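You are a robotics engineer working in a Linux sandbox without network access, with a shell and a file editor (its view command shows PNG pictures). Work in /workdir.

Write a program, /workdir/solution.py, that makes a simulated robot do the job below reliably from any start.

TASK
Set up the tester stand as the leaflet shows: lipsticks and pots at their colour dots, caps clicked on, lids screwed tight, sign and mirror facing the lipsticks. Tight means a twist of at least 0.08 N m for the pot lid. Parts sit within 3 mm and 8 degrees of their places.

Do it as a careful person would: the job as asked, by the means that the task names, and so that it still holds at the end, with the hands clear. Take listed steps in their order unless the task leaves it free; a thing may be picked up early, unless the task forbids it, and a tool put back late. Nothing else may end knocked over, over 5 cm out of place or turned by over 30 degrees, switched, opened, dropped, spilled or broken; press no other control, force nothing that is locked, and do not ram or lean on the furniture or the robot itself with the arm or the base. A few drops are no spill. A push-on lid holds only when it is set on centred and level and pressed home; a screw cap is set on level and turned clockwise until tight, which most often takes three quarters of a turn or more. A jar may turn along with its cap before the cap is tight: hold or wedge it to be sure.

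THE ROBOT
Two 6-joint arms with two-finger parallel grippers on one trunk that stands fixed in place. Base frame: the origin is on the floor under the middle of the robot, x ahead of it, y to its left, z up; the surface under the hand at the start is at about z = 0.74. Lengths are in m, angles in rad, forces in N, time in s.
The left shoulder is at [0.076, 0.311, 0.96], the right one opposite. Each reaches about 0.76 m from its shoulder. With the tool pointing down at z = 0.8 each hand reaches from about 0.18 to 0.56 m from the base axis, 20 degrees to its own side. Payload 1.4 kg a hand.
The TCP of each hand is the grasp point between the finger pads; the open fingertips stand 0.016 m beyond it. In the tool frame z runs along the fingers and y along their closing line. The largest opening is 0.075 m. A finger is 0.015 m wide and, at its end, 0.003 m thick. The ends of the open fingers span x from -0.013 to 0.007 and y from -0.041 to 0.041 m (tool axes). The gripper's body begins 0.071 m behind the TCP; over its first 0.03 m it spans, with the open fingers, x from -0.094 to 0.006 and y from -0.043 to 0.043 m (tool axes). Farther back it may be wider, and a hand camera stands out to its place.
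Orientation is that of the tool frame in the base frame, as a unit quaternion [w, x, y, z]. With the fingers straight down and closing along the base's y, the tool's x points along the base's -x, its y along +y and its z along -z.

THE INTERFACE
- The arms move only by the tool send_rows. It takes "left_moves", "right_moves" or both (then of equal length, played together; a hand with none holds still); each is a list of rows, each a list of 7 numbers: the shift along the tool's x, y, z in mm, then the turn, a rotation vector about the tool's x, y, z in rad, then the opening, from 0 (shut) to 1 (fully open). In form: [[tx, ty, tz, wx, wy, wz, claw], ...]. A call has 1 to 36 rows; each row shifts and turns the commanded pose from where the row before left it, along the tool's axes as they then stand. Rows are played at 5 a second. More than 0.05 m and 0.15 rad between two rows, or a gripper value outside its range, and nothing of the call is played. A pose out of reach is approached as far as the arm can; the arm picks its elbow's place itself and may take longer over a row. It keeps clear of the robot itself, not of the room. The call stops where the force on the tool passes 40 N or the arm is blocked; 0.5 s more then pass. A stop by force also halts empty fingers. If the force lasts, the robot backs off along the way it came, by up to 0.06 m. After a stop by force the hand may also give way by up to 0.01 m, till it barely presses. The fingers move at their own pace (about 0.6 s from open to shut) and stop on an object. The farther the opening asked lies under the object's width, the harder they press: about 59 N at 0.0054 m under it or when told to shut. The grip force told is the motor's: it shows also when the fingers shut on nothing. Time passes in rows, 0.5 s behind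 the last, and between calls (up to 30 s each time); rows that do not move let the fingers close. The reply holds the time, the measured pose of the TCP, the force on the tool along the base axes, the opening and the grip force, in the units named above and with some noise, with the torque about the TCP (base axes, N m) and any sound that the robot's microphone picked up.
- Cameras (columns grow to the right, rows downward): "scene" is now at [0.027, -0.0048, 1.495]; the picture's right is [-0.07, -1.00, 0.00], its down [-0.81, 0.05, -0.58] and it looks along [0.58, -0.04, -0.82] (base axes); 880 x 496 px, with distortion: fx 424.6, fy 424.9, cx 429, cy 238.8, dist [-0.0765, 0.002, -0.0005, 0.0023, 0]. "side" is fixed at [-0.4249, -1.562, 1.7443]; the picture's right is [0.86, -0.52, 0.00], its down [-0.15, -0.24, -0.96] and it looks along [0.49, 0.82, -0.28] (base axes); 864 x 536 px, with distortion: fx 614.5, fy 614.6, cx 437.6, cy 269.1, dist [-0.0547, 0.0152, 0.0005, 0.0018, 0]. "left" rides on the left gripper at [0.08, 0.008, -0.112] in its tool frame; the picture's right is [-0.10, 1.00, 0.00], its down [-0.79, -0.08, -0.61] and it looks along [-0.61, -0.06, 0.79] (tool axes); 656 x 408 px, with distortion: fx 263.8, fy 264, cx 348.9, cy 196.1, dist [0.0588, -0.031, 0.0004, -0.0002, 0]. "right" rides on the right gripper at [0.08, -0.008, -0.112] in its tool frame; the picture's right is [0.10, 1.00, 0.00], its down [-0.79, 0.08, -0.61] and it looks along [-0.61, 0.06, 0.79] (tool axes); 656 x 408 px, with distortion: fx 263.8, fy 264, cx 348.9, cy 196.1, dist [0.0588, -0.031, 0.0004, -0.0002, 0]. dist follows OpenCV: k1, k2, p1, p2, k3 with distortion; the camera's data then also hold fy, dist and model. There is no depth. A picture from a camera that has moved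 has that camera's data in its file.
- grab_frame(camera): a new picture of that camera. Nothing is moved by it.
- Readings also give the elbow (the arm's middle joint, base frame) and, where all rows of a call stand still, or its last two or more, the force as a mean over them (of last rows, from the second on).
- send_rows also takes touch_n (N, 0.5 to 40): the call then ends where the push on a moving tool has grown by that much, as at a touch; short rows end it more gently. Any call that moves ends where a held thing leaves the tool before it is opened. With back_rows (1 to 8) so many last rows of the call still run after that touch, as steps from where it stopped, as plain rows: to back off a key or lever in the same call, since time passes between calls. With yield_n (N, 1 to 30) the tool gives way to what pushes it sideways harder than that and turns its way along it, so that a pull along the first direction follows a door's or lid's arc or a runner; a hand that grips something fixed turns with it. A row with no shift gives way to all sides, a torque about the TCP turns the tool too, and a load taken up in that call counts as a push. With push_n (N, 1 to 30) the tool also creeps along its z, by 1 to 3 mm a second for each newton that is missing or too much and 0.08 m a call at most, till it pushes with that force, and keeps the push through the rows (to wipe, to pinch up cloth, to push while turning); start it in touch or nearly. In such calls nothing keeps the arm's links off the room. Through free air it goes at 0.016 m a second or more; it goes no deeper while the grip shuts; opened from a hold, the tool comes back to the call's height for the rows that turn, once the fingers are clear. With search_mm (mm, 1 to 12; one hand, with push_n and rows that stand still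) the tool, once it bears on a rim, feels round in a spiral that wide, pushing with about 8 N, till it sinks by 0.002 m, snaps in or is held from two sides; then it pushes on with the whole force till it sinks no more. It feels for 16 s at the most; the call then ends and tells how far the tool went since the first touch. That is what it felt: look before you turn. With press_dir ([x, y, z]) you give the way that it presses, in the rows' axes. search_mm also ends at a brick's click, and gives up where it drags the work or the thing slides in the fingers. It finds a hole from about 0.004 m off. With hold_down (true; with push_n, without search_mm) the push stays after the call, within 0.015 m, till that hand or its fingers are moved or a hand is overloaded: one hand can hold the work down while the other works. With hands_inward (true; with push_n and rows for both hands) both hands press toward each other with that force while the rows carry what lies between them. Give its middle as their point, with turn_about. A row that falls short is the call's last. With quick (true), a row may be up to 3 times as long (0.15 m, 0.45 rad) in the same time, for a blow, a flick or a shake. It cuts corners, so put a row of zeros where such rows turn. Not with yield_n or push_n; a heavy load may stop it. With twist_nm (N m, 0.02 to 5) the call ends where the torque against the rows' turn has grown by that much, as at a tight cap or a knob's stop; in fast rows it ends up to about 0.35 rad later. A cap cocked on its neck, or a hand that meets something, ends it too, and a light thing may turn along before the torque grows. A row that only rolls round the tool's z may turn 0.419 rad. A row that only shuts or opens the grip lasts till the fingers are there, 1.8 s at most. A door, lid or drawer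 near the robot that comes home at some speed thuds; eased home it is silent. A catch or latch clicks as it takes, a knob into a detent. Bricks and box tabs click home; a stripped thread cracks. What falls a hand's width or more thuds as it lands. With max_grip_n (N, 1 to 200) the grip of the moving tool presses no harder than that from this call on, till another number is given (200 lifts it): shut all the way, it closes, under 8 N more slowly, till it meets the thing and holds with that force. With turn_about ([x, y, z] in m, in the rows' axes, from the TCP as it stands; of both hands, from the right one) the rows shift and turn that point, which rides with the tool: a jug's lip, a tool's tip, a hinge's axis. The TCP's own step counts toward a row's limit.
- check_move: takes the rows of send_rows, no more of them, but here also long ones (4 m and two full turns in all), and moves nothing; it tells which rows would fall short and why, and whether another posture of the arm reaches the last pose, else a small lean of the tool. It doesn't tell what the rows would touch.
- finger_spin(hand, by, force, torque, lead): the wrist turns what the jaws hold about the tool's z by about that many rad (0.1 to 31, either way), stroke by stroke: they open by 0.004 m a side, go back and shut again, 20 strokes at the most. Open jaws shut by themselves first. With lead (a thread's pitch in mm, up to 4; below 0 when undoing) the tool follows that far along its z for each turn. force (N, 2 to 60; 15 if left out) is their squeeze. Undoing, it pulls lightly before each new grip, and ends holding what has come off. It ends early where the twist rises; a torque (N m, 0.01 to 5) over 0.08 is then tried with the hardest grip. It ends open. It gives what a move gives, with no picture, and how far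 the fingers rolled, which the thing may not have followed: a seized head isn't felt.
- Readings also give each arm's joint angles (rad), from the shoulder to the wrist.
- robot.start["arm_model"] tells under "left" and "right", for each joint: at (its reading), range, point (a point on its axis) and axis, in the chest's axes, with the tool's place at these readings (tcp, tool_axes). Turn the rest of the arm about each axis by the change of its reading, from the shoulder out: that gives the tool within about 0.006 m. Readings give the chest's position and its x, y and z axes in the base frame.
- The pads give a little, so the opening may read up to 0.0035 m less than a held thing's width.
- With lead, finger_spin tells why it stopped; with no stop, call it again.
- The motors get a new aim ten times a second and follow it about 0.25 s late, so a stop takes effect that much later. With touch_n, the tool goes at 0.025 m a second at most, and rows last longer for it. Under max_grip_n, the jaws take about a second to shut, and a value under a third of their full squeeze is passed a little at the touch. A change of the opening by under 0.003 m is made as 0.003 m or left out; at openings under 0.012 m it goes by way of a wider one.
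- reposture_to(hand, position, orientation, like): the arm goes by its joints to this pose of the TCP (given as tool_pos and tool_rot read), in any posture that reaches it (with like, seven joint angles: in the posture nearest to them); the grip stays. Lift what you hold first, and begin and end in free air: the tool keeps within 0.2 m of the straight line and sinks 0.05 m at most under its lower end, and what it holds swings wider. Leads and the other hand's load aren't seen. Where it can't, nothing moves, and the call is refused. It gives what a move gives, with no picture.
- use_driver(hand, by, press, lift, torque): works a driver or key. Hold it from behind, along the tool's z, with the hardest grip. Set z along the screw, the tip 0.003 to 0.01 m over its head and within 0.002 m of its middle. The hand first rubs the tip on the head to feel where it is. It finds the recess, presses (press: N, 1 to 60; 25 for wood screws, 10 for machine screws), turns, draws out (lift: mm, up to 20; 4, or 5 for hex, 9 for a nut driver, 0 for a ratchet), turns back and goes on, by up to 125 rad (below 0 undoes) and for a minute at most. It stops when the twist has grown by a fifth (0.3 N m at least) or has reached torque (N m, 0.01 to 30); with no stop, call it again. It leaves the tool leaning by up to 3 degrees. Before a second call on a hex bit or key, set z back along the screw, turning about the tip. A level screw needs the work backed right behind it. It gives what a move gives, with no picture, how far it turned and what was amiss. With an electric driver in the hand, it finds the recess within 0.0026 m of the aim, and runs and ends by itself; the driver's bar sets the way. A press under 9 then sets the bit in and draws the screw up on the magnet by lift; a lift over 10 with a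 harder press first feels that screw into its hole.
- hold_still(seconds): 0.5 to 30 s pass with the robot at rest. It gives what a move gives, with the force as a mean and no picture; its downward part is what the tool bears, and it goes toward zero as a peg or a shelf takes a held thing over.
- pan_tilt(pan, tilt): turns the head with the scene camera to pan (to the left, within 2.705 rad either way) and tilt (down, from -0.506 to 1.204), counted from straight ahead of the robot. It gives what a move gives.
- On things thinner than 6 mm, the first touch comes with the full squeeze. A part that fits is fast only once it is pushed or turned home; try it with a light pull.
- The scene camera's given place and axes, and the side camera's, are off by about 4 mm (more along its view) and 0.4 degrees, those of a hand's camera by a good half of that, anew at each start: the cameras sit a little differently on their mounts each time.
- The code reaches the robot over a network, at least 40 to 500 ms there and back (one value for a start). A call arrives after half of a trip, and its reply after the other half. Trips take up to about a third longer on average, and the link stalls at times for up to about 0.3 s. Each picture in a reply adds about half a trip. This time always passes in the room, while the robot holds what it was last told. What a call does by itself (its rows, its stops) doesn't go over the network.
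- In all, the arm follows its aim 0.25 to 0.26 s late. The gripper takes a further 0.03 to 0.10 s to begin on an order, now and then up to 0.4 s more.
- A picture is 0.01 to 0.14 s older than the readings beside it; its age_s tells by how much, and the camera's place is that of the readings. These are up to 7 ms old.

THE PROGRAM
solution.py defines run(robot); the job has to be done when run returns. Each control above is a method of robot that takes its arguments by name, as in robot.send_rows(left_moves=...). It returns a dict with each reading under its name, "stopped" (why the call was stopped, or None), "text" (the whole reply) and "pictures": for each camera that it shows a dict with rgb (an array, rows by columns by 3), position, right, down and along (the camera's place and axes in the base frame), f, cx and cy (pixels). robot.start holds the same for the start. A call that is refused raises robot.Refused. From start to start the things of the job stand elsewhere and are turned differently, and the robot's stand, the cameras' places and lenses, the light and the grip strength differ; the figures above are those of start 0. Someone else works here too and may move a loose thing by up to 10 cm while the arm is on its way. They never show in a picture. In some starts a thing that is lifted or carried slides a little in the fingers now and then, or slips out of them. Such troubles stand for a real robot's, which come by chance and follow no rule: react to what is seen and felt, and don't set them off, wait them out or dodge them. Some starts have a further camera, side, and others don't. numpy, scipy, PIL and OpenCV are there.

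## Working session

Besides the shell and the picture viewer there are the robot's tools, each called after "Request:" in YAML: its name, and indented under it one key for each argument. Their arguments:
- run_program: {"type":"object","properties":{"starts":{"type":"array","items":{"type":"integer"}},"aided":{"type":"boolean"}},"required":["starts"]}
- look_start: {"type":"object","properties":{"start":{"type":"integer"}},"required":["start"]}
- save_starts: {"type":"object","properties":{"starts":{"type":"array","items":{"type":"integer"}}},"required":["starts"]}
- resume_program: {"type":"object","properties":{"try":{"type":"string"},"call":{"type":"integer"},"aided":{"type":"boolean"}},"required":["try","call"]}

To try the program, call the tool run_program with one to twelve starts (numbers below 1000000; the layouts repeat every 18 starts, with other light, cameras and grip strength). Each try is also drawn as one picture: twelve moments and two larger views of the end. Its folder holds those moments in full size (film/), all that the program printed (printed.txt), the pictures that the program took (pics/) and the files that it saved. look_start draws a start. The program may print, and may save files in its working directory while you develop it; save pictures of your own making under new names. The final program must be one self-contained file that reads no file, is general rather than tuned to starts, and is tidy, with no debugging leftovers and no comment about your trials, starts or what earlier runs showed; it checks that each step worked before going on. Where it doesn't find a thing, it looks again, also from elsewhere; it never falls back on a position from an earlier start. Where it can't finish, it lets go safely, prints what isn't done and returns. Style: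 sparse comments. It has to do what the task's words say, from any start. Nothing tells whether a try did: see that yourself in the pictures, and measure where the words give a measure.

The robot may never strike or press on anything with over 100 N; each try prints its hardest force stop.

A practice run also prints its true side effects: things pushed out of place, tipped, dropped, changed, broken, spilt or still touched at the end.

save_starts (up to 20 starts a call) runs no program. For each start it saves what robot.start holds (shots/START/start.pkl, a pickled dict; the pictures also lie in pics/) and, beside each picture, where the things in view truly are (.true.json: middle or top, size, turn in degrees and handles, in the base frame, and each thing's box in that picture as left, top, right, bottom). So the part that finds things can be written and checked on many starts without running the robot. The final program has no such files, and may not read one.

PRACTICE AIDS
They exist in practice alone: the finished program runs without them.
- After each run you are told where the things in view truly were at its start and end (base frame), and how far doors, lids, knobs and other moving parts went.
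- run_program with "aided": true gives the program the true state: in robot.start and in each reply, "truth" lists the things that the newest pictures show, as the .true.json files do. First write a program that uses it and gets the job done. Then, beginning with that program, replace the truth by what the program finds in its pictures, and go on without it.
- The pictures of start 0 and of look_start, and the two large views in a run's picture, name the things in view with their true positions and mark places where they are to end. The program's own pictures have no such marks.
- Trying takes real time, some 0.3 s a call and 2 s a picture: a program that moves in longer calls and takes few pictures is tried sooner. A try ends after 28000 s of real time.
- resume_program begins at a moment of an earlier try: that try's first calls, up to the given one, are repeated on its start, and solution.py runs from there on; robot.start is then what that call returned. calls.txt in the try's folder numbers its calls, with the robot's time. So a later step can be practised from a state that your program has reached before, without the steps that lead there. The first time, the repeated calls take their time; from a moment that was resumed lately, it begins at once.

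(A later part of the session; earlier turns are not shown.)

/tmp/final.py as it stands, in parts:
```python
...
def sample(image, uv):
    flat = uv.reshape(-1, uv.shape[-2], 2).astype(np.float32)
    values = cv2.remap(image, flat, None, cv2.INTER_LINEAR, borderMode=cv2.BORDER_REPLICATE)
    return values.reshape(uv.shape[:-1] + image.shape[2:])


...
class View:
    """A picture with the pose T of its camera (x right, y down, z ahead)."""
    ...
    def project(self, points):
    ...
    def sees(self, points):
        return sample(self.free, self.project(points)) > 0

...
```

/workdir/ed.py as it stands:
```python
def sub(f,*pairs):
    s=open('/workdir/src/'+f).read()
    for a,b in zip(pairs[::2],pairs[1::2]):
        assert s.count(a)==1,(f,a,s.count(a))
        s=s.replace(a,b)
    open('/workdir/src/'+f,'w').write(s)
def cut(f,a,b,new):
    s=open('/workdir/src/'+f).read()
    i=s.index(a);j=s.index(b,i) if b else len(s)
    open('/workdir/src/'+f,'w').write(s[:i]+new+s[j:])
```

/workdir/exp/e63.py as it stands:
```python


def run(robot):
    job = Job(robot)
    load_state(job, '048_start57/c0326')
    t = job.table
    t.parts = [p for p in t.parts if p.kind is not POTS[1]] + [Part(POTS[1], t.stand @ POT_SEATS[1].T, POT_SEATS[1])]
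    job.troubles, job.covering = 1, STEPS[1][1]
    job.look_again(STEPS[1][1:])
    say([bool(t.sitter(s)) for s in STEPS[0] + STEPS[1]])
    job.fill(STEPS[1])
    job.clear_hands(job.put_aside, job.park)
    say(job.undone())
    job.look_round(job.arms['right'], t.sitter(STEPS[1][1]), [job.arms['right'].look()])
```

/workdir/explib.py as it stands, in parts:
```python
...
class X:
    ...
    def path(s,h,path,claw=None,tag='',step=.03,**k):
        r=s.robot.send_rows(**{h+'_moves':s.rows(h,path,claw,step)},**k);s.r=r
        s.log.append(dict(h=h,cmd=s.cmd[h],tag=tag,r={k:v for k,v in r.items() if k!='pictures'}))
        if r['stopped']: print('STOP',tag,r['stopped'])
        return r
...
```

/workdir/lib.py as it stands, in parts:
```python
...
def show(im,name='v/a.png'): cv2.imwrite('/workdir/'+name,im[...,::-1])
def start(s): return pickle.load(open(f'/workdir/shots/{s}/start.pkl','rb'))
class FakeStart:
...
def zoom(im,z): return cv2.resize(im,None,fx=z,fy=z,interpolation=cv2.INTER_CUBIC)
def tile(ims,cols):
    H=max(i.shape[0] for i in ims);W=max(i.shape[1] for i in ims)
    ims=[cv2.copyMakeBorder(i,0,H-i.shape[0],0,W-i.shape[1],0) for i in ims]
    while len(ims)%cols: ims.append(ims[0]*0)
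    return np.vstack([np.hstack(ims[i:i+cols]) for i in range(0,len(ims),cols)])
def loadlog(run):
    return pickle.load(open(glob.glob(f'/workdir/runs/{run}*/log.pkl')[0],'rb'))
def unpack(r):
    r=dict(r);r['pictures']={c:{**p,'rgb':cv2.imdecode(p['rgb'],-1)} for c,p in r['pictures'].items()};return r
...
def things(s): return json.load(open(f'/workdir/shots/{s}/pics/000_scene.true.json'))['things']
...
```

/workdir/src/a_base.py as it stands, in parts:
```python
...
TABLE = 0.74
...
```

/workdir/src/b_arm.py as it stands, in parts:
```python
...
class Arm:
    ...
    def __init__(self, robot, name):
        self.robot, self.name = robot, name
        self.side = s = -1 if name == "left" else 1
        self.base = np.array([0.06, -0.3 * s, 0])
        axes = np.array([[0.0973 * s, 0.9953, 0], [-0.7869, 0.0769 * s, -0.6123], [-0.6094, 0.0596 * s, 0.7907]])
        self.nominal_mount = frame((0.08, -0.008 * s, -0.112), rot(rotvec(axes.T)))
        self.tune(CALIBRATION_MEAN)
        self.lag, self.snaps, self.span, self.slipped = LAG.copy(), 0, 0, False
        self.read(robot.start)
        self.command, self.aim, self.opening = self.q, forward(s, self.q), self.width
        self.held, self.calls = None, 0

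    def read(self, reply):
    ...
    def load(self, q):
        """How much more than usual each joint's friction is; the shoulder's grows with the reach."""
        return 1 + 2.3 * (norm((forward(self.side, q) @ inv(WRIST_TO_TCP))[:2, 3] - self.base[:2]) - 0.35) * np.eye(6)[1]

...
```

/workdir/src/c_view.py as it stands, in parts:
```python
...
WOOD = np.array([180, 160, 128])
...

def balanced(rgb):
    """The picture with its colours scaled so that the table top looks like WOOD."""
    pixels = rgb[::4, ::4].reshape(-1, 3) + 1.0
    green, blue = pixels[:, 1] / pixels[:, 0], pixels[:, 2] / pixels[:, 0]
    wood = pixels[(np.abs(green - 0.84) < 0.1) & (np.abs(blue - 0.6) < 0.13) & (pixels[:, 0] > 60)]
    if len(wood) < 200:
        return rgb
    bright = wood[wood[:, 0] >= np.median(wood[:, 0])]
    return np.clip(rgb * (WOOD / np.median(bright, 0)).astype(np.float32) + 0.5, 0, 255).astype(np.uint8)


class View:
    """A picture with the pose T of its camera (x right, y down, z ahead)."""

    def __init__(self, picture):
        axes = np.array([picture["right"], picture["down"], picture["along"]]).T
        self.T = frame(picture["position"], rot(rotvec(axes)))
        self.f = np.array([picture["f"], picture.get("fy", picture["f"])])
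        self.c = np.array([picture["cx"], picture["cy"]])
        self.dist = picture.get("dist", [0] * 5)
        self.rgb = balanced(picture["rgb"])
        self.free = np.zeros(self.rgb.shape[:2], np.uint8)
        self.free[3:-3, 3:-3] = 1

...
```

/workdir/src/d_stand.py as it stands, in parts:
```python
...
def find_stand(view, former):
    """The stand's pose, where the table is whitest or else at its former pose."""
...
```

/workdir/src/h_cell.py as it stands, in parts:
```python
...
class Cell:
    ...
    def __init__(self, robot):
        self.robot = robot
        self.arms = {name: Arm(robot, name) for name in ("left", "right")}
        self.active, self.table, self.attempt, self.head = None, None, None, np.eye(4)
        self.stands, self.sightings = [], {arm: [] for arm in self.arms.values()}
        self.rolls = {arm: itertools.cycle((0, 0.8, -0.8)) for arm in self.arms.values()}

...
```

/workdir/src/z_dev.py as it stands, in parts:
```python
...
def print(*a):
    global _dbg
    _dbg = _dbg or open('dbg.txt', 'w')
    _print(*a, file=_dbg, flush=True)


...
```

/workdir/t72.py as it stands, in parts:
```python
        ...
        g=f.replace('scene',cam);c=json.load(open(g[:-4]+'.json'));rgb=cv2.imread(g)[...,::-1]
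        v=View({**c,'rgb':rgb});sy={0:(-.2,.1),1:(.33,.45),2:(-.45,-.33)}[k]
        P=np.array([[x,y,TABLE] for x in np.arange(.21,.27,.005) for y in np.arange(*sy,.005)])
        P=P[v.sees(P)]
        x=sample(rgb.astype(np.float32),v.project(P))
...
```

```bash
cd /workdir && ls -l --time-style=full-iso shots/10*/start.pkl | cut -c45- | sort | tr '\n' ' ' ; sed -i 's/sy={0:(-.2,.1),1:(.33,.45),2:(-.45,-.33)}\[k\]/sy={0:(-.2,.1),1:(.25,.45),2:(-.45,-.25)}[k]/; s/for x in np.arange(.21,.27,.005)/for x in np.arange(.21,.34,.005)/; s/        P=P\[v.sees(P)\]/        P=P[v.sees(P)]\n        if len(P)<20: print("few",s,cam);continue/' t72.py && python t72.py
```

```text
08:39:44.111280770 +0000 shots/1019/start.pkl 08:39:44.343280760 +0000 shots/1018/start.pkl 08:40:12.455279498 +0000 shots/1017/start.pkl 08:40:13.479279452 +0000 shots/1016/start.pkl 08:40:40.531278237 +0000 shots/1014/start.pkl 08:40:41.799278180 +0000 shots/1015/start.pkl 08:41:09.519276935 +0000 shots/1013/start.pkl 08:41:12.403276805 +0000 shots/1012/start.pkl 08:41:37.395275683 +0000 shots/1011/start.pkl 08:41:40.443275546 +0000 shots/1010/start.pkl 08:42:07.571274328 +0000 shots/1009/start.pkl 08:42:09.419274245 +0000 shots/1008/start.pkl 08:42:36.387273034 +0000 shots/1007/start.pkl 08:42:37.547272982 +0000 shots/1006/start.pkl 08:43:06.903271663 +0000 shots/1005/start.pkl 08:43:10.099271520 +0000 shots/1004/start.pkl 08:43:35.699270370 +0000 shots/1003/start.pkl 08:43:37.107270307 +0000 shots/1002/start.pkl 08:44:05.091269050 +0000 shots/1001/start.pkl 08:44:06.660207345 +0000 shots/1000/start.pkl 13:50:02.174324782 +0000 shots/10/start.pkl 81
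s k R G B g/r b/r noise sharp clip% balanced
col 2 [142.92 150.96 159.35 185.91 224.32 239.63 245.7 ]
[[  11.      2.    142.92  118.57   82.75    0.83    0.58    1.76    2.12    0.    182.7   163.56  132.24]
 [1006.      0.    148.61  126.92   91.46    0.85    0.62    3.37    2.26    0.    180.45  161.17  128.57]
 [  46.      1.    149.52  129.     95.23    0.86    0.64    1.36    2.07    0.    180.53  161.13  129.51]
 [  31.      1.    240.09  186.71  128.89    0.78    0.54    1.27    2.13    2.34  177.11  157.85  127.89]
 [  86.      1.    244.07  215.    171.23    0.88    0.7     1.18    1.94    7.    177.98  159.26  129.05]
 [  31.      2.    245.7   201.56  142.33    0.82    0.58    1.15    1.96   10.72  181.92  164.62  135.3 ]]
col 5 [0.6  0.78 0.81 0.86 0.91 0.93 0.95]
[[  91.      0.    222.03  132.59   78.03    0.6     0.35    1.77    2.01    0.97  156.07  101.01   58.76]
 [  91.      2.    194.58  150.73  103.79    0.77    0.53    2.09    1.91    0.    180.58  160.73  131.64]
 [  31.      1.    240.09  186.71  128.89    0.78    0.54    1.27    2.13    2.34  177.11  157.85  127.89]
 [  81.      1.    203.87  188.98  145.66    0.93    0.71    1.16    2.08    0.16  180.87  161.93  132.59]
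 [1008.      2.    186.    173.71  133.4     0.93    0.72    0.82    2.12    0.1   182.    162.71  131.4 ]
 [  91.      1.    161.76  153.95  119.43    0.95    0.74    1.4     1.96    0.    184.44  167.91  138.92]]
col 6 [0.35 0.54 0.57 0.63 0.71 0.74 0.75]
[[  91.      0.    222.03  132.59   78.03    0.6     0.35    1.77    2.01    0.97  156.07  101.01   58.76]
 [  91.      2.    194.58  150.73  103.79    0.77    0.53    2.09    1.91    0.    180.58  160.73  131.64]
 [  31.      1.    240.09  186.71  128.89    0.78    0.54    1.27    2.13    2.34  177.11  157.85  127.89]
 [1004.      1.    189.09  170.18  139.94    0.9     0.74    0.69    1.86    0.    177.09  161.18  132.94]
 [  55.      0.    184.7   169.12  137.24    0.92    0.74    1.92    2.04    2.09  184.7   165.12  138.24]
 [  55.      2.    209.56  193.51  156.28    0.92    0.75    1.42    1.85    0.81  189.56  172.99  142.11]]
col 7 [0.63 0.65 0.7  1.22 2.27 3.54 4.37]
[[  34.      2.    209.31  174.53  122.19    0.83    0.58    0.63    1.96    0.09  188.31  169.53  137.19]
 [  98.      1.    217.63  179.9   126.41    0.83    0.58    0.65    2.11    0.06  180.63  160.9   130.41]
 [  81.      2.    210.56  182.34  134.78    0.87    0.64    0.65    2.01    0.04  181.56  163.17  131.78]
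 [  11.      1.    182.52  150.53  105.19    0.82    0.58    3.66    1.93    0.03  183.52  162.53  129.24]
 [  52.      0.    218.01  183.56  137.      0.84    0.63    4.06    2.43    0.4   189.78  169.56  141.  ]
 [1019.      1.    191.87  155.53  105.81    0.81    0.55    4.37    2.07    0.    180.87  161.53  128.84]]
col 8 [1.64 1.66 1.74 2.07 2.34 2.44 2.5 ]
[[  32.      2.    157.83  137.89  102.21    0.87    0.65    1.11    1.64    0.    177.83  159.89  132.21]
 [1011.      2.    193.22  157.    109.83    0.81    0.57    1.02    1.65    0.    182.22  161.    128.83]
 [   5.      1.    167.02  150.3   115.29    0.9     0.69    1.37    1.66    0.    181.02  162.3   131.71]
 [  86.      0.    224.33  194.21  155.87    0.87    0.69    2.01    2.44    0.69  185.28  167.12  137.69]
 [   8.      0.    189.03  163.5   121.44    0.86    0.64    1.28    2.46    0.    185.03  164.5   135.41]
 [  67.      0.    202.67  176.36  136.97    0.87    0.68    1.46    2.5     0.05  189.68  171.36  141.  ]]
col 9 [ 0.    0.    0.    0.    2.08  5.21 10.72]
[[  5.     1.   167.02 150.3  115.29   0.9    0.69   1.37   1.66   0.   181.02 162.3  131.71]
 [ 13.     1.   156.   135.   104.26   0.87   0.67   0.81   1.92   0.   179.   160.   129.3 ]
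 [ 13.     0.   161.64 141.44 107.18   0.88   0.66   1.03   2.17   0.   187.64 168.88 140.06]
 [ 12.     2.   217.8  187.26 140.96   0.86   0.65   0.92   1.92   6.46 181.76 161.21 127.96]
 [ 86.     1.   244.07 215.   171.23   0.88   0.7    1.18   1.94   7.   177.98 159.26 129.05]
 [ 31.     2.   245.7  201.56 142.33   0.82   0.58   1.15   1.96  10.72 181.92 164.62 135.3 ]]
```

```bash
cd /workdir && cat > t73.py <<'E'
from lib import *
def wood(rgb,tint):
    pixels = rgb[::4, ::4].reshape(-1, 3) + 1.0
    green, blue = pixels[:, 1] / pixels[:, 0], pixels[:, 2] / pixels[:, 0]
    w = pixels[(np.abs(green/tint[0] - 1) < 0.12) & (np.abs(blue/tint[1] - 1) < 0.2) & (pixels[:, 0] > 60)]
    m=np.median(w[w[:,0]>=np.median(w[:,0])],0);return m[0],m[1]/m[0],m[2]/m[0],len(w)
def tint(p):
    v=View(p);P=np.array([[x,y,TABLE] for x in np.arange(.21,.34,.01) for y in np.arange(-.45,.45,.01)]);P=P[v.sees(P)]
    w=np.median(sample(p['rgb'].astype(np.float32),v.project(P)),0);return w[1:]/w[0],len(P),w[0]
for run in sys.argv[1:]:
    log=loadlog(run);st=unpack(log[0][2])
    for cam in ('scene','left','right'):
        t,n,r=tint(st['pictures'][cam])
        X=np.array([wood(unpack(r)['pictures'][cam]['rgb'],t) for nme,k,r in log if nme=='grab_frame' and k['camera']==cam] or [[0]*4])
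        print(run,cam,t.round(2),n,round(r),len(X),*[np.percentile(X[:,j],[0,5,50,95,100]).round(2) for j in range(4)])
E
python t73.py 056_start91 056_start90 056_start98 056_start96; sed -n 1,80p src/z_dev.py; cat build.sh; grep -n "View(" src/*.py
```

```text
056_start91 scene [0.59 0.34] 1260 216 9 [208. 208. 210. 213. 213.] [0.59 0.59 0.59 0.59 0.59] [0.34 0.34 0.34 0.34 0.34] [12313.  12316.6 12340.  12729.  12729. ]
056_start91 left [0.94 0.72] 617 160 1 [0. 0. 0. 0. 0.] [0. 0. 0. 0. 0.] [0. 0. 0. 0. 0.] [0. 0. 0. 0. 0.]
056_start91 right [0.77 0.52] 573 194 1 [0. 0. 0. 0. 0.] [0. 0. 0. 0. 0.] [0. 0. 0. 0. 0.] [0. 0. 0. 0. 0.]
056_start90 scene [0.89 0.68] 1260 151 6 [149. 149. 149. 150. 150.] [0.89 0.89 0.89 0.89 0.89] [0.68 0.68 0.68 0.69 0.69] [10667. 10678. 10783. 10890. 10909.]
056_start90 left [0.81 0.58] 603 189 144 [164.   177.   193.   209.85 219.  ] [0.78 0.8  0.81 0.81 0.82] [0.54 0.56 0.57 0.59 0.59] [ 3523.    4116.35  6674.5   9956.95 10530.  ]
056_start90 right [0.83 0.61] 533 195 115 [136.  161.8 181.  197.  202. ] [0.82 0.82 0.83 0.84 0.84] [0.58 0.58 0.59 0.61 0.61] [ 1812.   3451.4  6112.  10000.2 12624. ]
056_start98 scene [0.81 0.54] 1260 172 17 [170. 170. 170. 171. 171.] [0.81 0.81 0.81 0.81 0.81] [0.54 0.54 0.54 0.54 0.54] [12247.  12255.  12350.  12463.4 12561. ]
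056_start98 left [0.82 0.57] 606 217 260 [116.   164.22 193.   208.05 221.  ] [0.79 0.8  0.81 0.82 0.83] [0.53 0.54 0.55 0.57 0.6 ] [ 2413.   4002.5  6443.   9895.  11178. ]
056_start98 right [0.83 0.56] 847 165 203 [109.  152.1 171.  189.9 198. ] [0.81 0.82 0.83 0.84 0.84] [0.55 0.56 0.57 0.59 0.6 ] [ 2665.   3789.7  6012.   9914.3 12653. ]
056_start96 scene [0.89 0.66] 1260 223 6 [216.  216.  216.5 217.  217. ] [0.88 0.88 0.88 0.88 0.88] [0.64 0.64 0.64 0.65 0.65] [14018.   14027.25 14164.5  14301.   14327.  ]
056_start96 left [0.86 0.63] 691 217 141 [117. 186. 207. 225. 239.] [0.84 0.85 0.86 0.86 0.87] [0.58 0.6  0.61 0.63 0.66] [ 3534.  4486.  6293. 10415. 10972.]
056_start96 right [0.88 0.64] 529 218 112 [175.   191.55 211.   227.45 239.  ] [0.87 0.87 0.88 0.89 0.9 ] [0.61 0.62 0.63 0.65 0.65] [ 3767.    4866.55  6464.5  10130.45 11264.  ]
_print, _dbg, _rec = print, None, [None]


def print(*a):
    global _dbg
    _dbg = _dbg or open('dbg.txt', 'w')
    _print(*a, file=_dbg, flush=True)


class Recorder:
    """Development only: keeps every call and reply."""
    def __init__(s, robot):
        s.robot, s.Refused, s.log = robot, robot.Refused, []
        s.start, s.clock = robot.start, robot.start['clock']
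        s.truth = robot.start.get('truth')
        s.log.append(('start', {}, s.pack(robot.start)))
    def pack(s, r):
        r = dict(r)
        r['pictures'] = {c: {**p, 'rgb': cv2.imencode('.png', p['rgb'])[1]} for c, p in (r.get('pictures') or {}).items() if c != 'side'}
        return r
    def __getattr__(s, name):
        def call(**k):
            try: r = getattr(s.robot, name)(**k)
            except s.Refused as e:
                print('REFUSED', name, e); raise
            s.log.append((name, k, s.pack(r)))
            if r.get('truth') and k.get('camera') == 'scene': s.truth = r['truth']
            s.clock = r.get('clock', getattr(s, 'clock', 0))
            if r.get('stopped'): print('STOPPED', len(s.log) - 1, r['stopped'])
            if 'out of reach' in r['text']: print('SHORT', len(s.log) - 1, [l for l in r['text'].split('\n') if 'out of reach' in l][0][55:])
            for line in r['text'].split('\n'):
                if 'sound' in line or 'hear' in line: print('SOUND', len(s.log) - 1, line)
            return r
        return call


_run = run


def run(robot):
    import pickle, traceback, time
    np.set_printoptions(precision=4, suppress=True, linewidth=170)
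    rec = _rec[0] = Recorder(robot)
    try:
        _run(rec)
    except Exception:
        print(traceback.format_exc()); _print(traceback.format_exc()[-600:])
    finally:
        print('cpu', round(time.process_time()), 'calls', len(rec.log))
        pickle.dump(rec.log, open('log.pkl', 'wb'))


def say(*a):
    print(*a); _print(*a)


_marks = [None]


def mark(job):
    n = getattr(job, 'base', 0) + len(job.robot.log) - 1
    if n != _marks[0]:
        _marks[0] = n; save_state(job, 'c%04d' % n)


def keep_views(views):
    import pickle
    with open('views.pkl', 'ab') as f:
        pickle.dump((len(_rec[0].log) - 1, [{**{k: x for k, x in v.__dict__.items() if k not in ('rgb', 'free')}, 'png': cv2.imencode('.png', v.rgb)[1], 'free': cv2.imencode('.png', v.free)[1]} for v in views]), f)


def save_state(job, name):
    import pickle
    t, seats = job.table, [s for step in STEPS for s in step] + [SPARE_SLOT]
    pickle.dump(dict(new=True, tight=[seats.index(s) for s in job.tight],
        arms={h: dict(x=a.x, lag=a.lag, command=a.command, opening=a.opening, q=a.q, width=a.width, sightings=job.sightings[a],
                      held=a.held and t.parts.index(a.held), hold=getattr(a, 'hold', None), grasped=getattr(a, 'grasped', None), aim=a.aim) for h, a in job.arms.items()},
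        base=getattr(job, 'base', 0) + len(job.robot.log) - 1, active=job.active and job.active.name, head=job.head, stands=job.stands,
        table={k: v for k, v in t.__dict__.items() if k != 'parts'},
        parts=[(p.kind.name, p.T, p.seat and seats.index(p.seat)) for p in t.parts]), open(name + '.state', 'wb'))
#!/bin/bash
# build.sh [experiment file]: assembles solution.py
cd /workdir; cat src/[a-y]_*.py $1 src/z_dev.py > solution.py; python -c "import ast;ast.parse(open('solution.py').read())"
src/b_arm.py:226:            view = View(self.robot.grab_frame(camera=self.name)["pictures"][self.name])
src/h_cell.py:75:        view = View(self.robot.grab_frame(camera="scene")["pictures"]["scene"])
```

```bash
cd /workdir && mkdir -p old/v55 && cp src/*.py old/v55/ && cat ed.py && cat explib.py | head -60 && grep -n "balanced\|View(" lib.py explib.py exp/e63.py
```

```text
def sub(f,*pairs):
    s=open('/workdir/src/'+f).read()
    for a,b in zip(pairs[::2],pairs[1::2]):
        assert s.count(a)==1,(f,a,s.count(a))
        s=s.replace(a,b)
    open('/workdir/src/'+f,'w').write(s)
def cut(f,a,b,new):
    s=open('/workdir/src/'+f).read()
    i=s.index(a);j=s.index(b,i) if b else len(s)
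    open('/workdir/src/'+f,'w').write(s[:i]+new+s[j:])

import time
class X:
    def __init__(s,robot):
        s.robot=robot;s.log=[];s.pics=[];s.r=robot.start
        s.cmd={h:pose(robot.start,h) for h in ('left','right')};s.claw={'left':1,'right':1}
    def rows(s,h,path,claw=None,step=.03):
        if claw is not None: s.claw[h]=claw
        rows=[];p0,R0=s.cmd[h]
        for p,R in path:
            p=np.array(p,float);w=Rot.from_matrix(R0.T@R).as_rotvec()
            n=max(1,int(np.ceil(max(np.linalg.norm(p-p0)/step,np.linalg.norm(w)/0.12))));Rc=R0
            for i in range(n):
                rows.append([float(x) for x in [*(Rc.T@(p-p0)/n*1000),*(w/n),s.claw[h]]]);Rc=Rc@Rot.from_rotvec(w/n).as_matrix()
            p0,R0=p,R
        s.cmd[h]=(p0,R0);return rows
    def path(s,h,path,claw=None,tag='',step=.03,**k):
        r=s.robot.send_rows(**{h+'_moves':s.rows(h,path,claw,step)},**k);s.r=r
        s.log.append(dict(h=h,cmd=s.cmd[h],tag=tag,r={k:v for k,v in r.items() if k!='pictures'}))
        if r['stopped']: print('STOP',tag,r['stopped'])
        return r
    def go(s,h,p,R,claw=None,tag='',**k): return s.path(h,[(p,R)],claw,tag,**k)
    def wait(s,h,t=.5,tag='wait'):
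        r=s.robot.hold_still(seconds=t);s.r=r
        s.log.append(dict(h=h,cmd=s.cmd[h],tag=tag,r={k:v for k,v in r.items() if k!='pictures'}));return r
    def pic(s,c,tag=''):
        r=s.robot.grab_frame(camera=c)
        s.pics.append(dict(cam=c,tag=tag,pic=r['pictures'][c],r={k:v for k,v in s.r.items() if k!='pictures'},truth=r.get('truth'),cmd=dict(s.cmd)))
    def save(s): pickle.dump((s.log,s.pics),open('log.pkl','wb'))
def run(robot):
    x=X(robot)
    try: main(robot,x)
    finally: x.save()
lib.py:44:    v=View(start(s)['pictures']['scene']);P=[];U=[]
lib.py:96:    v=View.__new__(View);v.__dict__.update(x['view']);v.rgb=balanced(cv2.imdecode(x['pic'],-1));v.free=cv2.imdecode(x['free'],-1);return v
```

```bash
cd /workdir && python - <<'E'
from ed import *
cut('c_view.py','def balanced(rgb):','class View:','''def balanced(rgb, wood):
    """The picture with its colours scaled so that the table top, roughly of the colour wood in it, looks like WOOD."""
    pixels = rgb[::4, ::4].reshape(-1, 3) + 1.0
    tint = pixels[:, 1:] / pixels[:, :1] * wood[0] / wood[1:]
    top = pixels[(np.abs(tint - 1) < (0.1, 0.18)).all(1) & (pixels[:, 0] > 0.3 * wood[0])]
    if len(top) > 200:
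        wood = np.median(top[top[:, 0] >= np.median(top[:, 0])], 0)
    return np.clip(rgb * (WOOD / wood).astype(np.float32) + 0.5, 0, 255).astype(np.uint8)


def table_colour(robot, camera):
    """The colour that this camera gives to the bare table in front of the robot."""
    picture = robot.start["pictures"][camera]
    view = View(picture, WOOD)
    points = np.array(list(itertools.product(np.arange(0.21, 0.34, 0.01), np.arange(-0.45, 0.45, 0.01), [TABLE])))
    return np.median(sample(picture["rgb"], view.project(points[view.sees(points)])), 0) + 1.0


''')
sub('c_view.py','def __init__(self, picture):','def __init__(self, picture, wood):','balanced(picture["rgb"])','balanced(picture["rgb"], wood)')
sub('b_arm.py','["pictures"][self.name])','["pictures"][self.name], self.wood)','        self.robot, self.name = robot, name\n','        self.robot, self.name, self.wood = robot, name, table_colour(robot, name)\n')
sub('h_cell.py','["pictures"]["scene"])','["pictures"]["scene"], self.wood)','        self.robot = robot\n        self.arms','        self.robot, self.wood = robot, table_colour(robot, "scene")\n        self.arms')
s=open('src/z_dev.py').read()
s=s.replace('_run = run\n','''_run = run
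_table_colour = table_colour


def table_colour(robot, camera):
    return _table_colour(robot, camera) if all(c in robot.start.get('pictures', {}) for c in ('scene', 'left', 'right')) else np.array([190., 163, 120])
''',1)
open('src/z_dev.py','w').write(s)
s=open('lib.py').read()
s=s.replace("np.set_printoptions(","""_table_colour=table_colour;USUAL=np.array([190.,163,120])
def table_colour(robot,camera):
    p=robot.start.get('pictures',{}).get(camera)
    if p is None: return USUAL
    if p['rgb'].ndim<3: p={**p,'rgb':cv2.imdecode(p['rgb'],-1)}
    return _table_colour(FakeStart({'pictures':{camera:p}}),camera)
np.set_printoptions(""",1).replace("View(start(s)['pictures']['scene'])","View(start(s)['pictures']['scene'],USUAL)").replace("balanced(cv2.imdecode(x['pic'],-1))","balanced(cv2.imdecode(x['pic'],-1),USUAL)")
open('lib.py','w').write(s)
E
cat > t74.py <<'E'
from lib import *
def old(rgb):
    pixels = rgb[::4, ::4].reshape(-1, 3) + 1.0
    green, blue = pixels[:, 1] / pixels[:, 0], pixels[:, 2] / pixels[:, 0]
    wood = pixels[(np.abs(green - 0.84) < 0.1) & (np.abs(blue - 0.6) < 0.13) & (pixels[:, 0] > 60)]
    bright = wood[wood[:, 0] >= np.median(wood[:, 0])]
    return np.clip(rgb * (WOOD / np.median(bright, 0)).astype(np.float32) + 0.5, 0, 255).astype(np.uint8)
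for run in ('056_start90','056_start96','056_start98','056_start101','048_start67'):
    log=loadlog(run);R=FakeStart(log[0][2])
    for cam in ('scene','left','right'):
        w=table_colour(R,cam);D=[]
        for n,k,r in log[::3]:
            if n=='grab_frame' and k['camera']==cam:
                rgb=unpack(r)['pictures'][cam]['rgb'];D.append(balanced(rgb,w).mean((0,1))/old(rgb).mean((0,1))-1)
        if D: print(run,cam,w,len(D),(np.mean(D,0)*100).round(1),(np.abs(D).max(0)*100).round(1))
# every saved start: is the stand found?
bad=0;n=0;seen=set()
for f in sorted(glob.glob('runs/*/pics/007_scene.png')):
    t=f.split('/')[1].split('start')[-1]
    if t in seen or not os.path.exists(f.replace('007','000')): continue
    seen.add(t)
    ld=lambda g:{**json.load(open(g[:-4]+'.json')),'rgb':np.ascontiguousarray(cv2.imread(g)[...,::-1])}
    w=table_colour(FakeStart({'pictures':{'scene':ld(f.replace('007','000'))}}),'scene');v=View(ld(f),w);T=find_stand(v,[]);n+=1
    if T is None: print('none',f)
    if t=='91': ims=[v.rgb];print(T)
    if t=='73': ims0=[v.rgb]
print(n)
for s in range(1000,1020):
    st=start(s);v=View(st['pictures']['scene'],table_colour(FakeStart(st),'scene'));T=find_stand(v,[]);t=things(s)[0]
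    print(s,None if T is None else (T[:2,3]-t['centre'][:2]).round(3),end='; ')
show(tile([zoom(i[100:330,220:660],2) for i in ims+ims0],2))
E
python t74.py
```

```text
056_start90 scene [152. 135. 104.] 2 [ 0.3 -0.4 -1. ] [0.7 0.7 1. ]
056_start90 left [190. 154. 110.] 49 [-0.2 -0.2 -0.2] [1.7 1.3 1.8]
056_start90 right [196. 164. 120.] 39 [-0.4 -0.4 -0.4] [4.3 4.7 4.8]
056_start96 scene [224. 199. 148.] 4 [1.  1.2 0.7] [1.4 1.3 0.7]
056_start96 left [218. 188. 137.] 40 [-0.5 -0.6 -0.9] [ 4.7  5.6 10.5]
056_start96 right [219. 194. 141.] 37 [ 0.  -0.1 -0.3] [0.5 0.6 1.5]
056_start98 scene [173. 140.  93.] 6 [-2.5 -2.7 -0.9] [2.9 2.9 1.1]
056_start98 left [218. 179. 124.] 92 [-0.7 -0.6 -0.2] [11.1 10.9 19. ]
056_start98 right [166. 138.  94.] 69 [-0.   0.1  0.4] [11.3 14.5 21.4]
056_start101 scene [190. 160. 117.] 5 [-0.3 -0.1  0. ] [0.6 0.7 0. ]
056_start101 left [206. 171. 123.] 42 [-0.4 -0.5 -0.4] [1.8 1.8 2.1]
056_start101 right [189. 156. 110.] 35 [-0.5 -0.6 -0.1] [4.7 4.3 4. ]
048_start67 scene [199. 172. 130.] 2 [-0.5 -0.6 -1.5] [0.5 0.6 1.6]
048_start67 left [207. 182. 145.] 59 [-0.3 -0.4 -0.9] [2.6 3.9 8.7]
048_start67 right [195. 168. 126.] 88 [0.2 0.1 0. ] [2.1 3.8 6. ]
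[[-0.9668  0.2555 -0.0004  0.5325]
 [-0.2555 -0.9668 -0.0009 -0.1275]
 [-0.0006 -0.0007  1.      0.7394]
 [ 0.      0.      0.      1.    ]]
82
1000 [-0.003  0.005]; 1001 [-0.005 -0.   ]; 1002 [-0.003  0.003]; 1003 [-0.     0.006]; 1004 [0.004 0.002]; 1005 [ 0. -0.]; 1006 [-0.001 -0.001]; 1007 [0.    0.002]; 1008 [0.002 0.013]; 1009 [0.002 0.003]; 1010 [0.    0.004]; 1011 [ 0.001 -0.006]; 1012 [0.004 0.01 ]; 1013 [-0.001 -0.001]; 1014 [0.004 0.002]; 1015 [-0.007 -0.   ]; 1016 [ 0.005 -0.002]; 1017 [-0.008 -0.   ]; 1018 [-0.001 -0.   ]; 1019 [-0.006  0.011]; Traceback (most recent call last):
  File "/workdir/t74.py", line 31, in <module>
    show(tile([zoom(i[100:330,220:660],2) for i in ims+ims0],2))
                                                       ^^^^
NameError: name 'ims0' is not defined. Did you mean: 'ims'?
```

View /workdir/v/a.png

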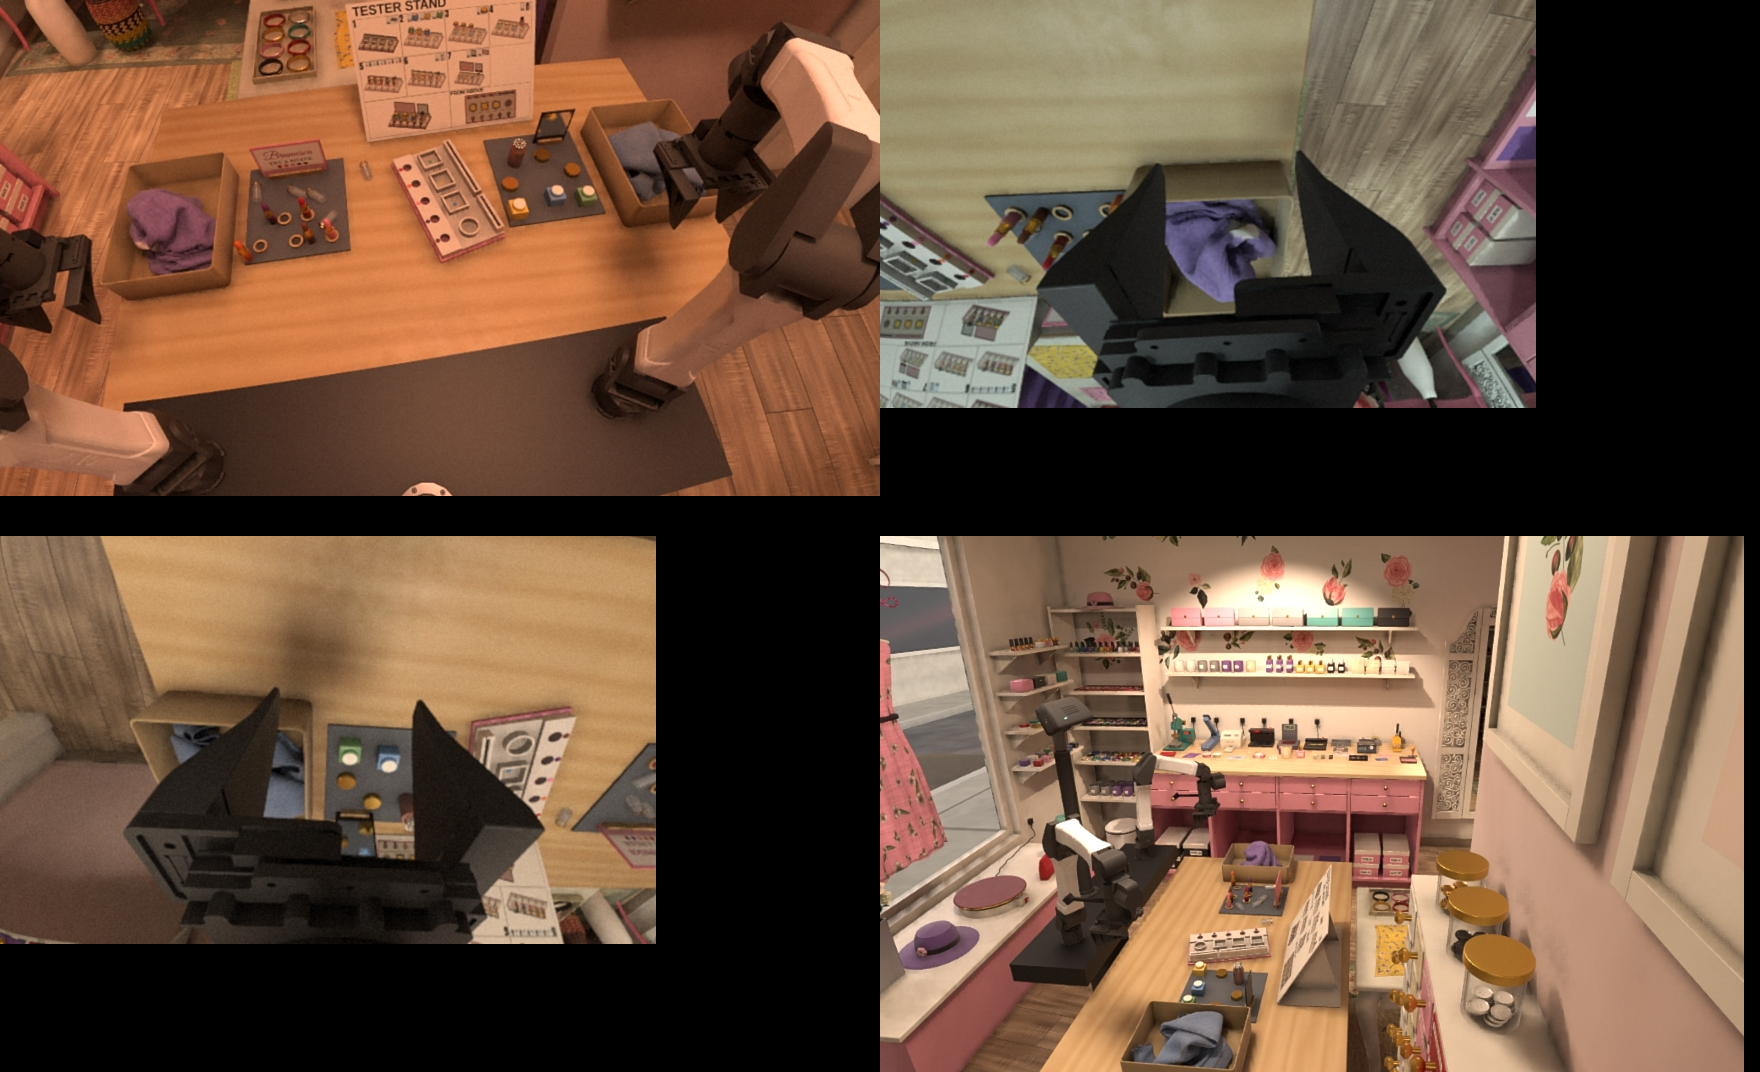

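```bash
cd /workdir && cat > t75.py <<'E'
from lib import *
exec(open('t74.py').read().split('for run in')[0])
ims=[]
for run in ('056_start96','056_start98','048_start67'):
    log=loadlog(run);R=FakeStart(log[0][2])
    for cam in ('left','right'):
        w=table_colour(R,cam);D=[]
        for i,(n,k,r) in enumerate(log):
            if n=='grab_frame' and k['camera']==cam and i%3==0:
                rgb=unpack(r)['pictures'][cam]['rgb'];a,b=balanced(rgb,w),old(rgb);d=np.abs(a.mean((0,1))/b.mean((0,1))-1).max()
                if d>0.08: D.append((d,i,np.hstack([zoom(b,.5),zoom(a,.5)])))
        for d,i,im in sorted(D,key=lambda x:-x[0])[:2]:
            cv2.putText(im,f'{run} {i} old | new {d:.2f}',(4,16),0,.5,(0,255,255),2);ims.append(im)
log=loadlog('056_start91');v=View(unpack(log[6][2])['pictures']['scene'],table_colour(FakeStart(log[0][2]),'scene'))
ims.append(np.ascontiguousarray(v.rgb[110:314,110:766]))
show(tile(ims,2))
E
python t75.py
```

```text
(no output)
```

View /workdir/v/a.png

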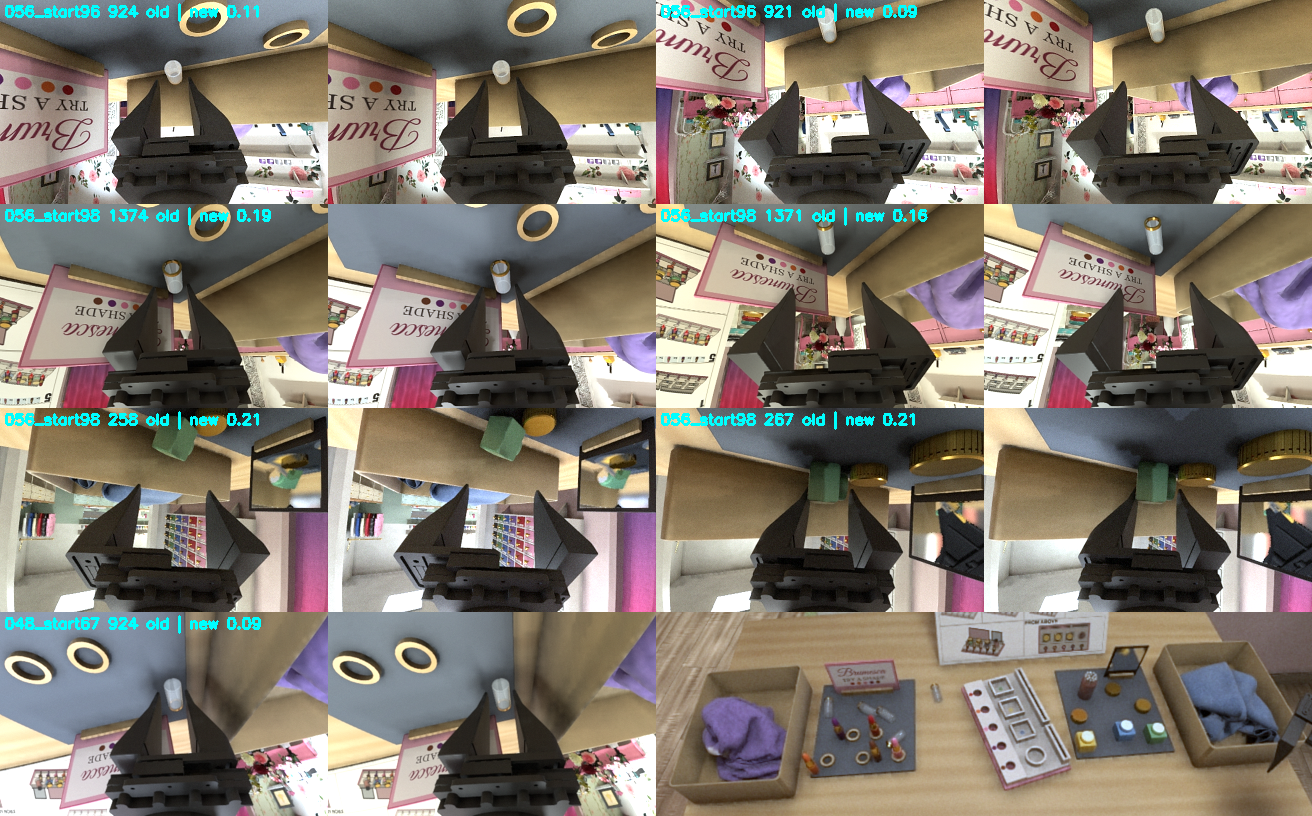

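```bash
cd /workdir && for f in runs/056_start{92,98}/dbg.txt; do echo "## $f"; awk '/^=====/{k=$2" "$3; c=$(NF-1)} /^(Setback|SETBACK|RETRY|NOTE|STOPPED|REFUSED|SHORT)/{print "  [" k " " c "] " $0} /^cpu/' $f | grep -v hole | cut -c1-130 | uniq -c; done; cat dg.py; grep -n "pink" runs/056_start98/dbg.txt | cut -c1-200 | head -70
```

```text
## runs/056_start92/dbg.txt
      3   [swab cup 420] RETRY
      1   [swab cup 420] NOTE slid
      2   [swab cup 420] RETRY
      1   [swab cup 420] Setback: the swab cup does not go in
      5   [swab cup 420] RETRY
      2   [swab cup 420] Setback: the swab cup does not go in
      1   [swab cup 420] SETBACK call 502
      1   [cap left 741] RETRY
      1   [cap left 816] RETRY
      1   [cap left 1009] RETRY
      1 cpu 114 calls 1131
## runs/056_start98/dbg.txt
      1   [blue pot 113] STOPPED 127 stopped in row 4 (right hand): the held thing left the tool; the commanded pose is now the measured o
      2   [blue pot 113] Setback: the blue pot has slipped from the fingers
      1   [blue pot 113] SETBACK call 128
      1   [green pot 199] STOPPED 210 stopped in row 5 (right hand): the held thing left the tool; the commanded pose is now the measured 
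      2   [green pot 199] Setback: the green pot has slipped from the fingers
      1   [green pot 199] SETBACK call 211
      1   [lid right 508] Setback: no swab cup is in sight and in reach
      1   [lid right 508] SETBACK call 578
      1   [lid right 508] Setback: no swab cup is in sight and in reach
      1   [lid right 508] SETBACK call 619
      1   [pink lipstick 900] Setback: the grip missed the pink lipstick
      1   [pink lipstick 900] SETBACK call 912
      1   [pink lipstick 950] Setback: the grip missed the pink lipstick
      1   [pink lipstick 950] SETBACK call 962
      1   [pink lipstick 1005] Setback: the grip missed the pink lipstick
      1   [pink lipstick 1005] SETBACK call 1016
      1   [pink lipstick 1054] Setback: the grip missed the pink lipstick
      1   [pink lipstick 1054] SETBACK call 1066
      1   [pink lipstick 1109] Setback: the grip missed the pink lipstick
      1   [pink lipstick 1109] SETBACK call 1120
      1   [pink lipstick 1158] Setback: the grip missed the pink lipstick
      1   [pink lipstick 1158] SETBACK call 1170
      1 cpu 260 calls 1551
import sys,glob,re
d=glob.glob(f'/workdir/runs/{sys.argv[1]}*')[0];a,b=int(sys.argv[2]),int(sys.argv[3]);n=0
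for l in open(d+'/dbg.txt'):
    m=re.match(r'=====.* call (\d+)',l)
    if m: n=int(m[1])
    if a<=n<=b and not l.startswith(('STATE','stand 0','SHORT')+tuple(sys.argv[4:])): print(re.sub(r'(\d\.\d{3})\d+',r'\1',re.sub(' +',' ',l.rstrip()))[:150])
376:found pink lipstick 0.49 [0.447  0.06   0.7494] [-0.89 -0.46  0.  ] False
458:===== pink lipstick left call 900 1690.6
459:spot 1 pink lipstick 0.54 0.54 [-1. -1.  0.] 0
460:take pink lipstick 1.93 False lean -90.0 skew 0.0 0.029 0.039
465:Setback: the grip missed the pink lipstick
472:found pink lipstick 0.51 [0.446  0.058  0.7494] [-0.89 -0.46  0.  ] False
479:===== pink lipstick left call 950 1800.6
480:spot 1 pink lipstick 0.56 0.56 [0. 1. 0.] 0
481:take pink lipstick 3.13 False lean -90.0 skew 0.0 0.029 0.039
486:Setback: the grip missed the pink lipstick
495:found pink lipstick 0.52 [0.446  0.059  0.7494] [-0.89 -0.46  0.  ] False
502:===== pink lipstick left call 1005 1912.3
503:spot 1 pink lipstick 0.55 0.55 [-1.  0.  0.] 0
504:take pink lipstick 4.33 False lean -90.0 skew 0.0 0.029 0.039
509:Setback: the grip missed the pink lipstick
516:found pink lipstick 0.49 [0.446  0.06   0.7494] [-0.89 -0.46  0.  ] False
523:===== pink lipstick left call 1054 2024.2
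524:spot 1 pink lipstick 0.56 0.56 [-2. -1.  0.] 0
525:take pink lipstick 5.53 False lean -90.0 skew 0.0 0.029 0.039
530:Setback: the grip missed the pink lipstick
539:found pink lipstick 0.53 [0.445  0.06   0.7494] [-0.89 -0.46  0.  ] False
546:===== pink lipstick left call 1109 2137.1
547:spot 1 pink lipstick 0.55 0.55 [-1.  0.  0.] 0
548:take pink lipstick 6.72 False lean -90.0 skew 0.0 0.029 0.039
553:Setback: the grip missed the pink lipstick
560:seated pink lipstick 0.11 0.21 [-3.  6. -1.] [-0.14  0.23]
561:perched pink lipstick [(np.float64(0.31), array([0.439, 0.062, 0.752])), (np.float64(0.25), array([0.446, 0.077, 0.774])), (np.float64(0.42), array([0.443, 0.061, 0.749])), (np.float64(0.12), arra
562:found pink lipstick 0.42 [0.443  0.061  0.7491] [-0.93 -0.36 -0.05] False
569:===== pink lipstick left call 1158 2249.3
570:spot 1 pink lipstick 0.55 0.46 [-1.      1.      0.2464] 0
571:take pink lipstick 7.67 False lean -90.0 skew 0.0 0.029 0.039
576:Setback: the grip missed the pink lipstick
585:found pink lipstick 0.5 [0.442  0.064  0.7494] [-0.96 -0.27  0.  ] False
592:===== pink lipstick left call 1213 2373.3
593:spot 1 pink lipstick 0.52 0.41 [0. 1. 0.] 0
594:take pink lipstick 4.13 False lean -70.0 skew 0.0 0.023 0.039
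601:===== pink lipstick left call 1228 2403.1
602:spot 1 pink lipstick 0.53 0.47 [-3.  1.  0.] 0
603:take pink lipstick 3.4 False lean 55.0 skew 0.0 0.029 0.039
613:===== pink lipstick left call 1250 2438.1
614:spot 1 pink lipstick 0.51 0.52 [ 2. -4.  0.] 0
615:take pink lipstick 0.61 True lean 0.0 skew 0.0 0.033 0.023
630:seated pink lipstick 0.47 0.49 [-1.  0. -1.] [0. 0.]
```

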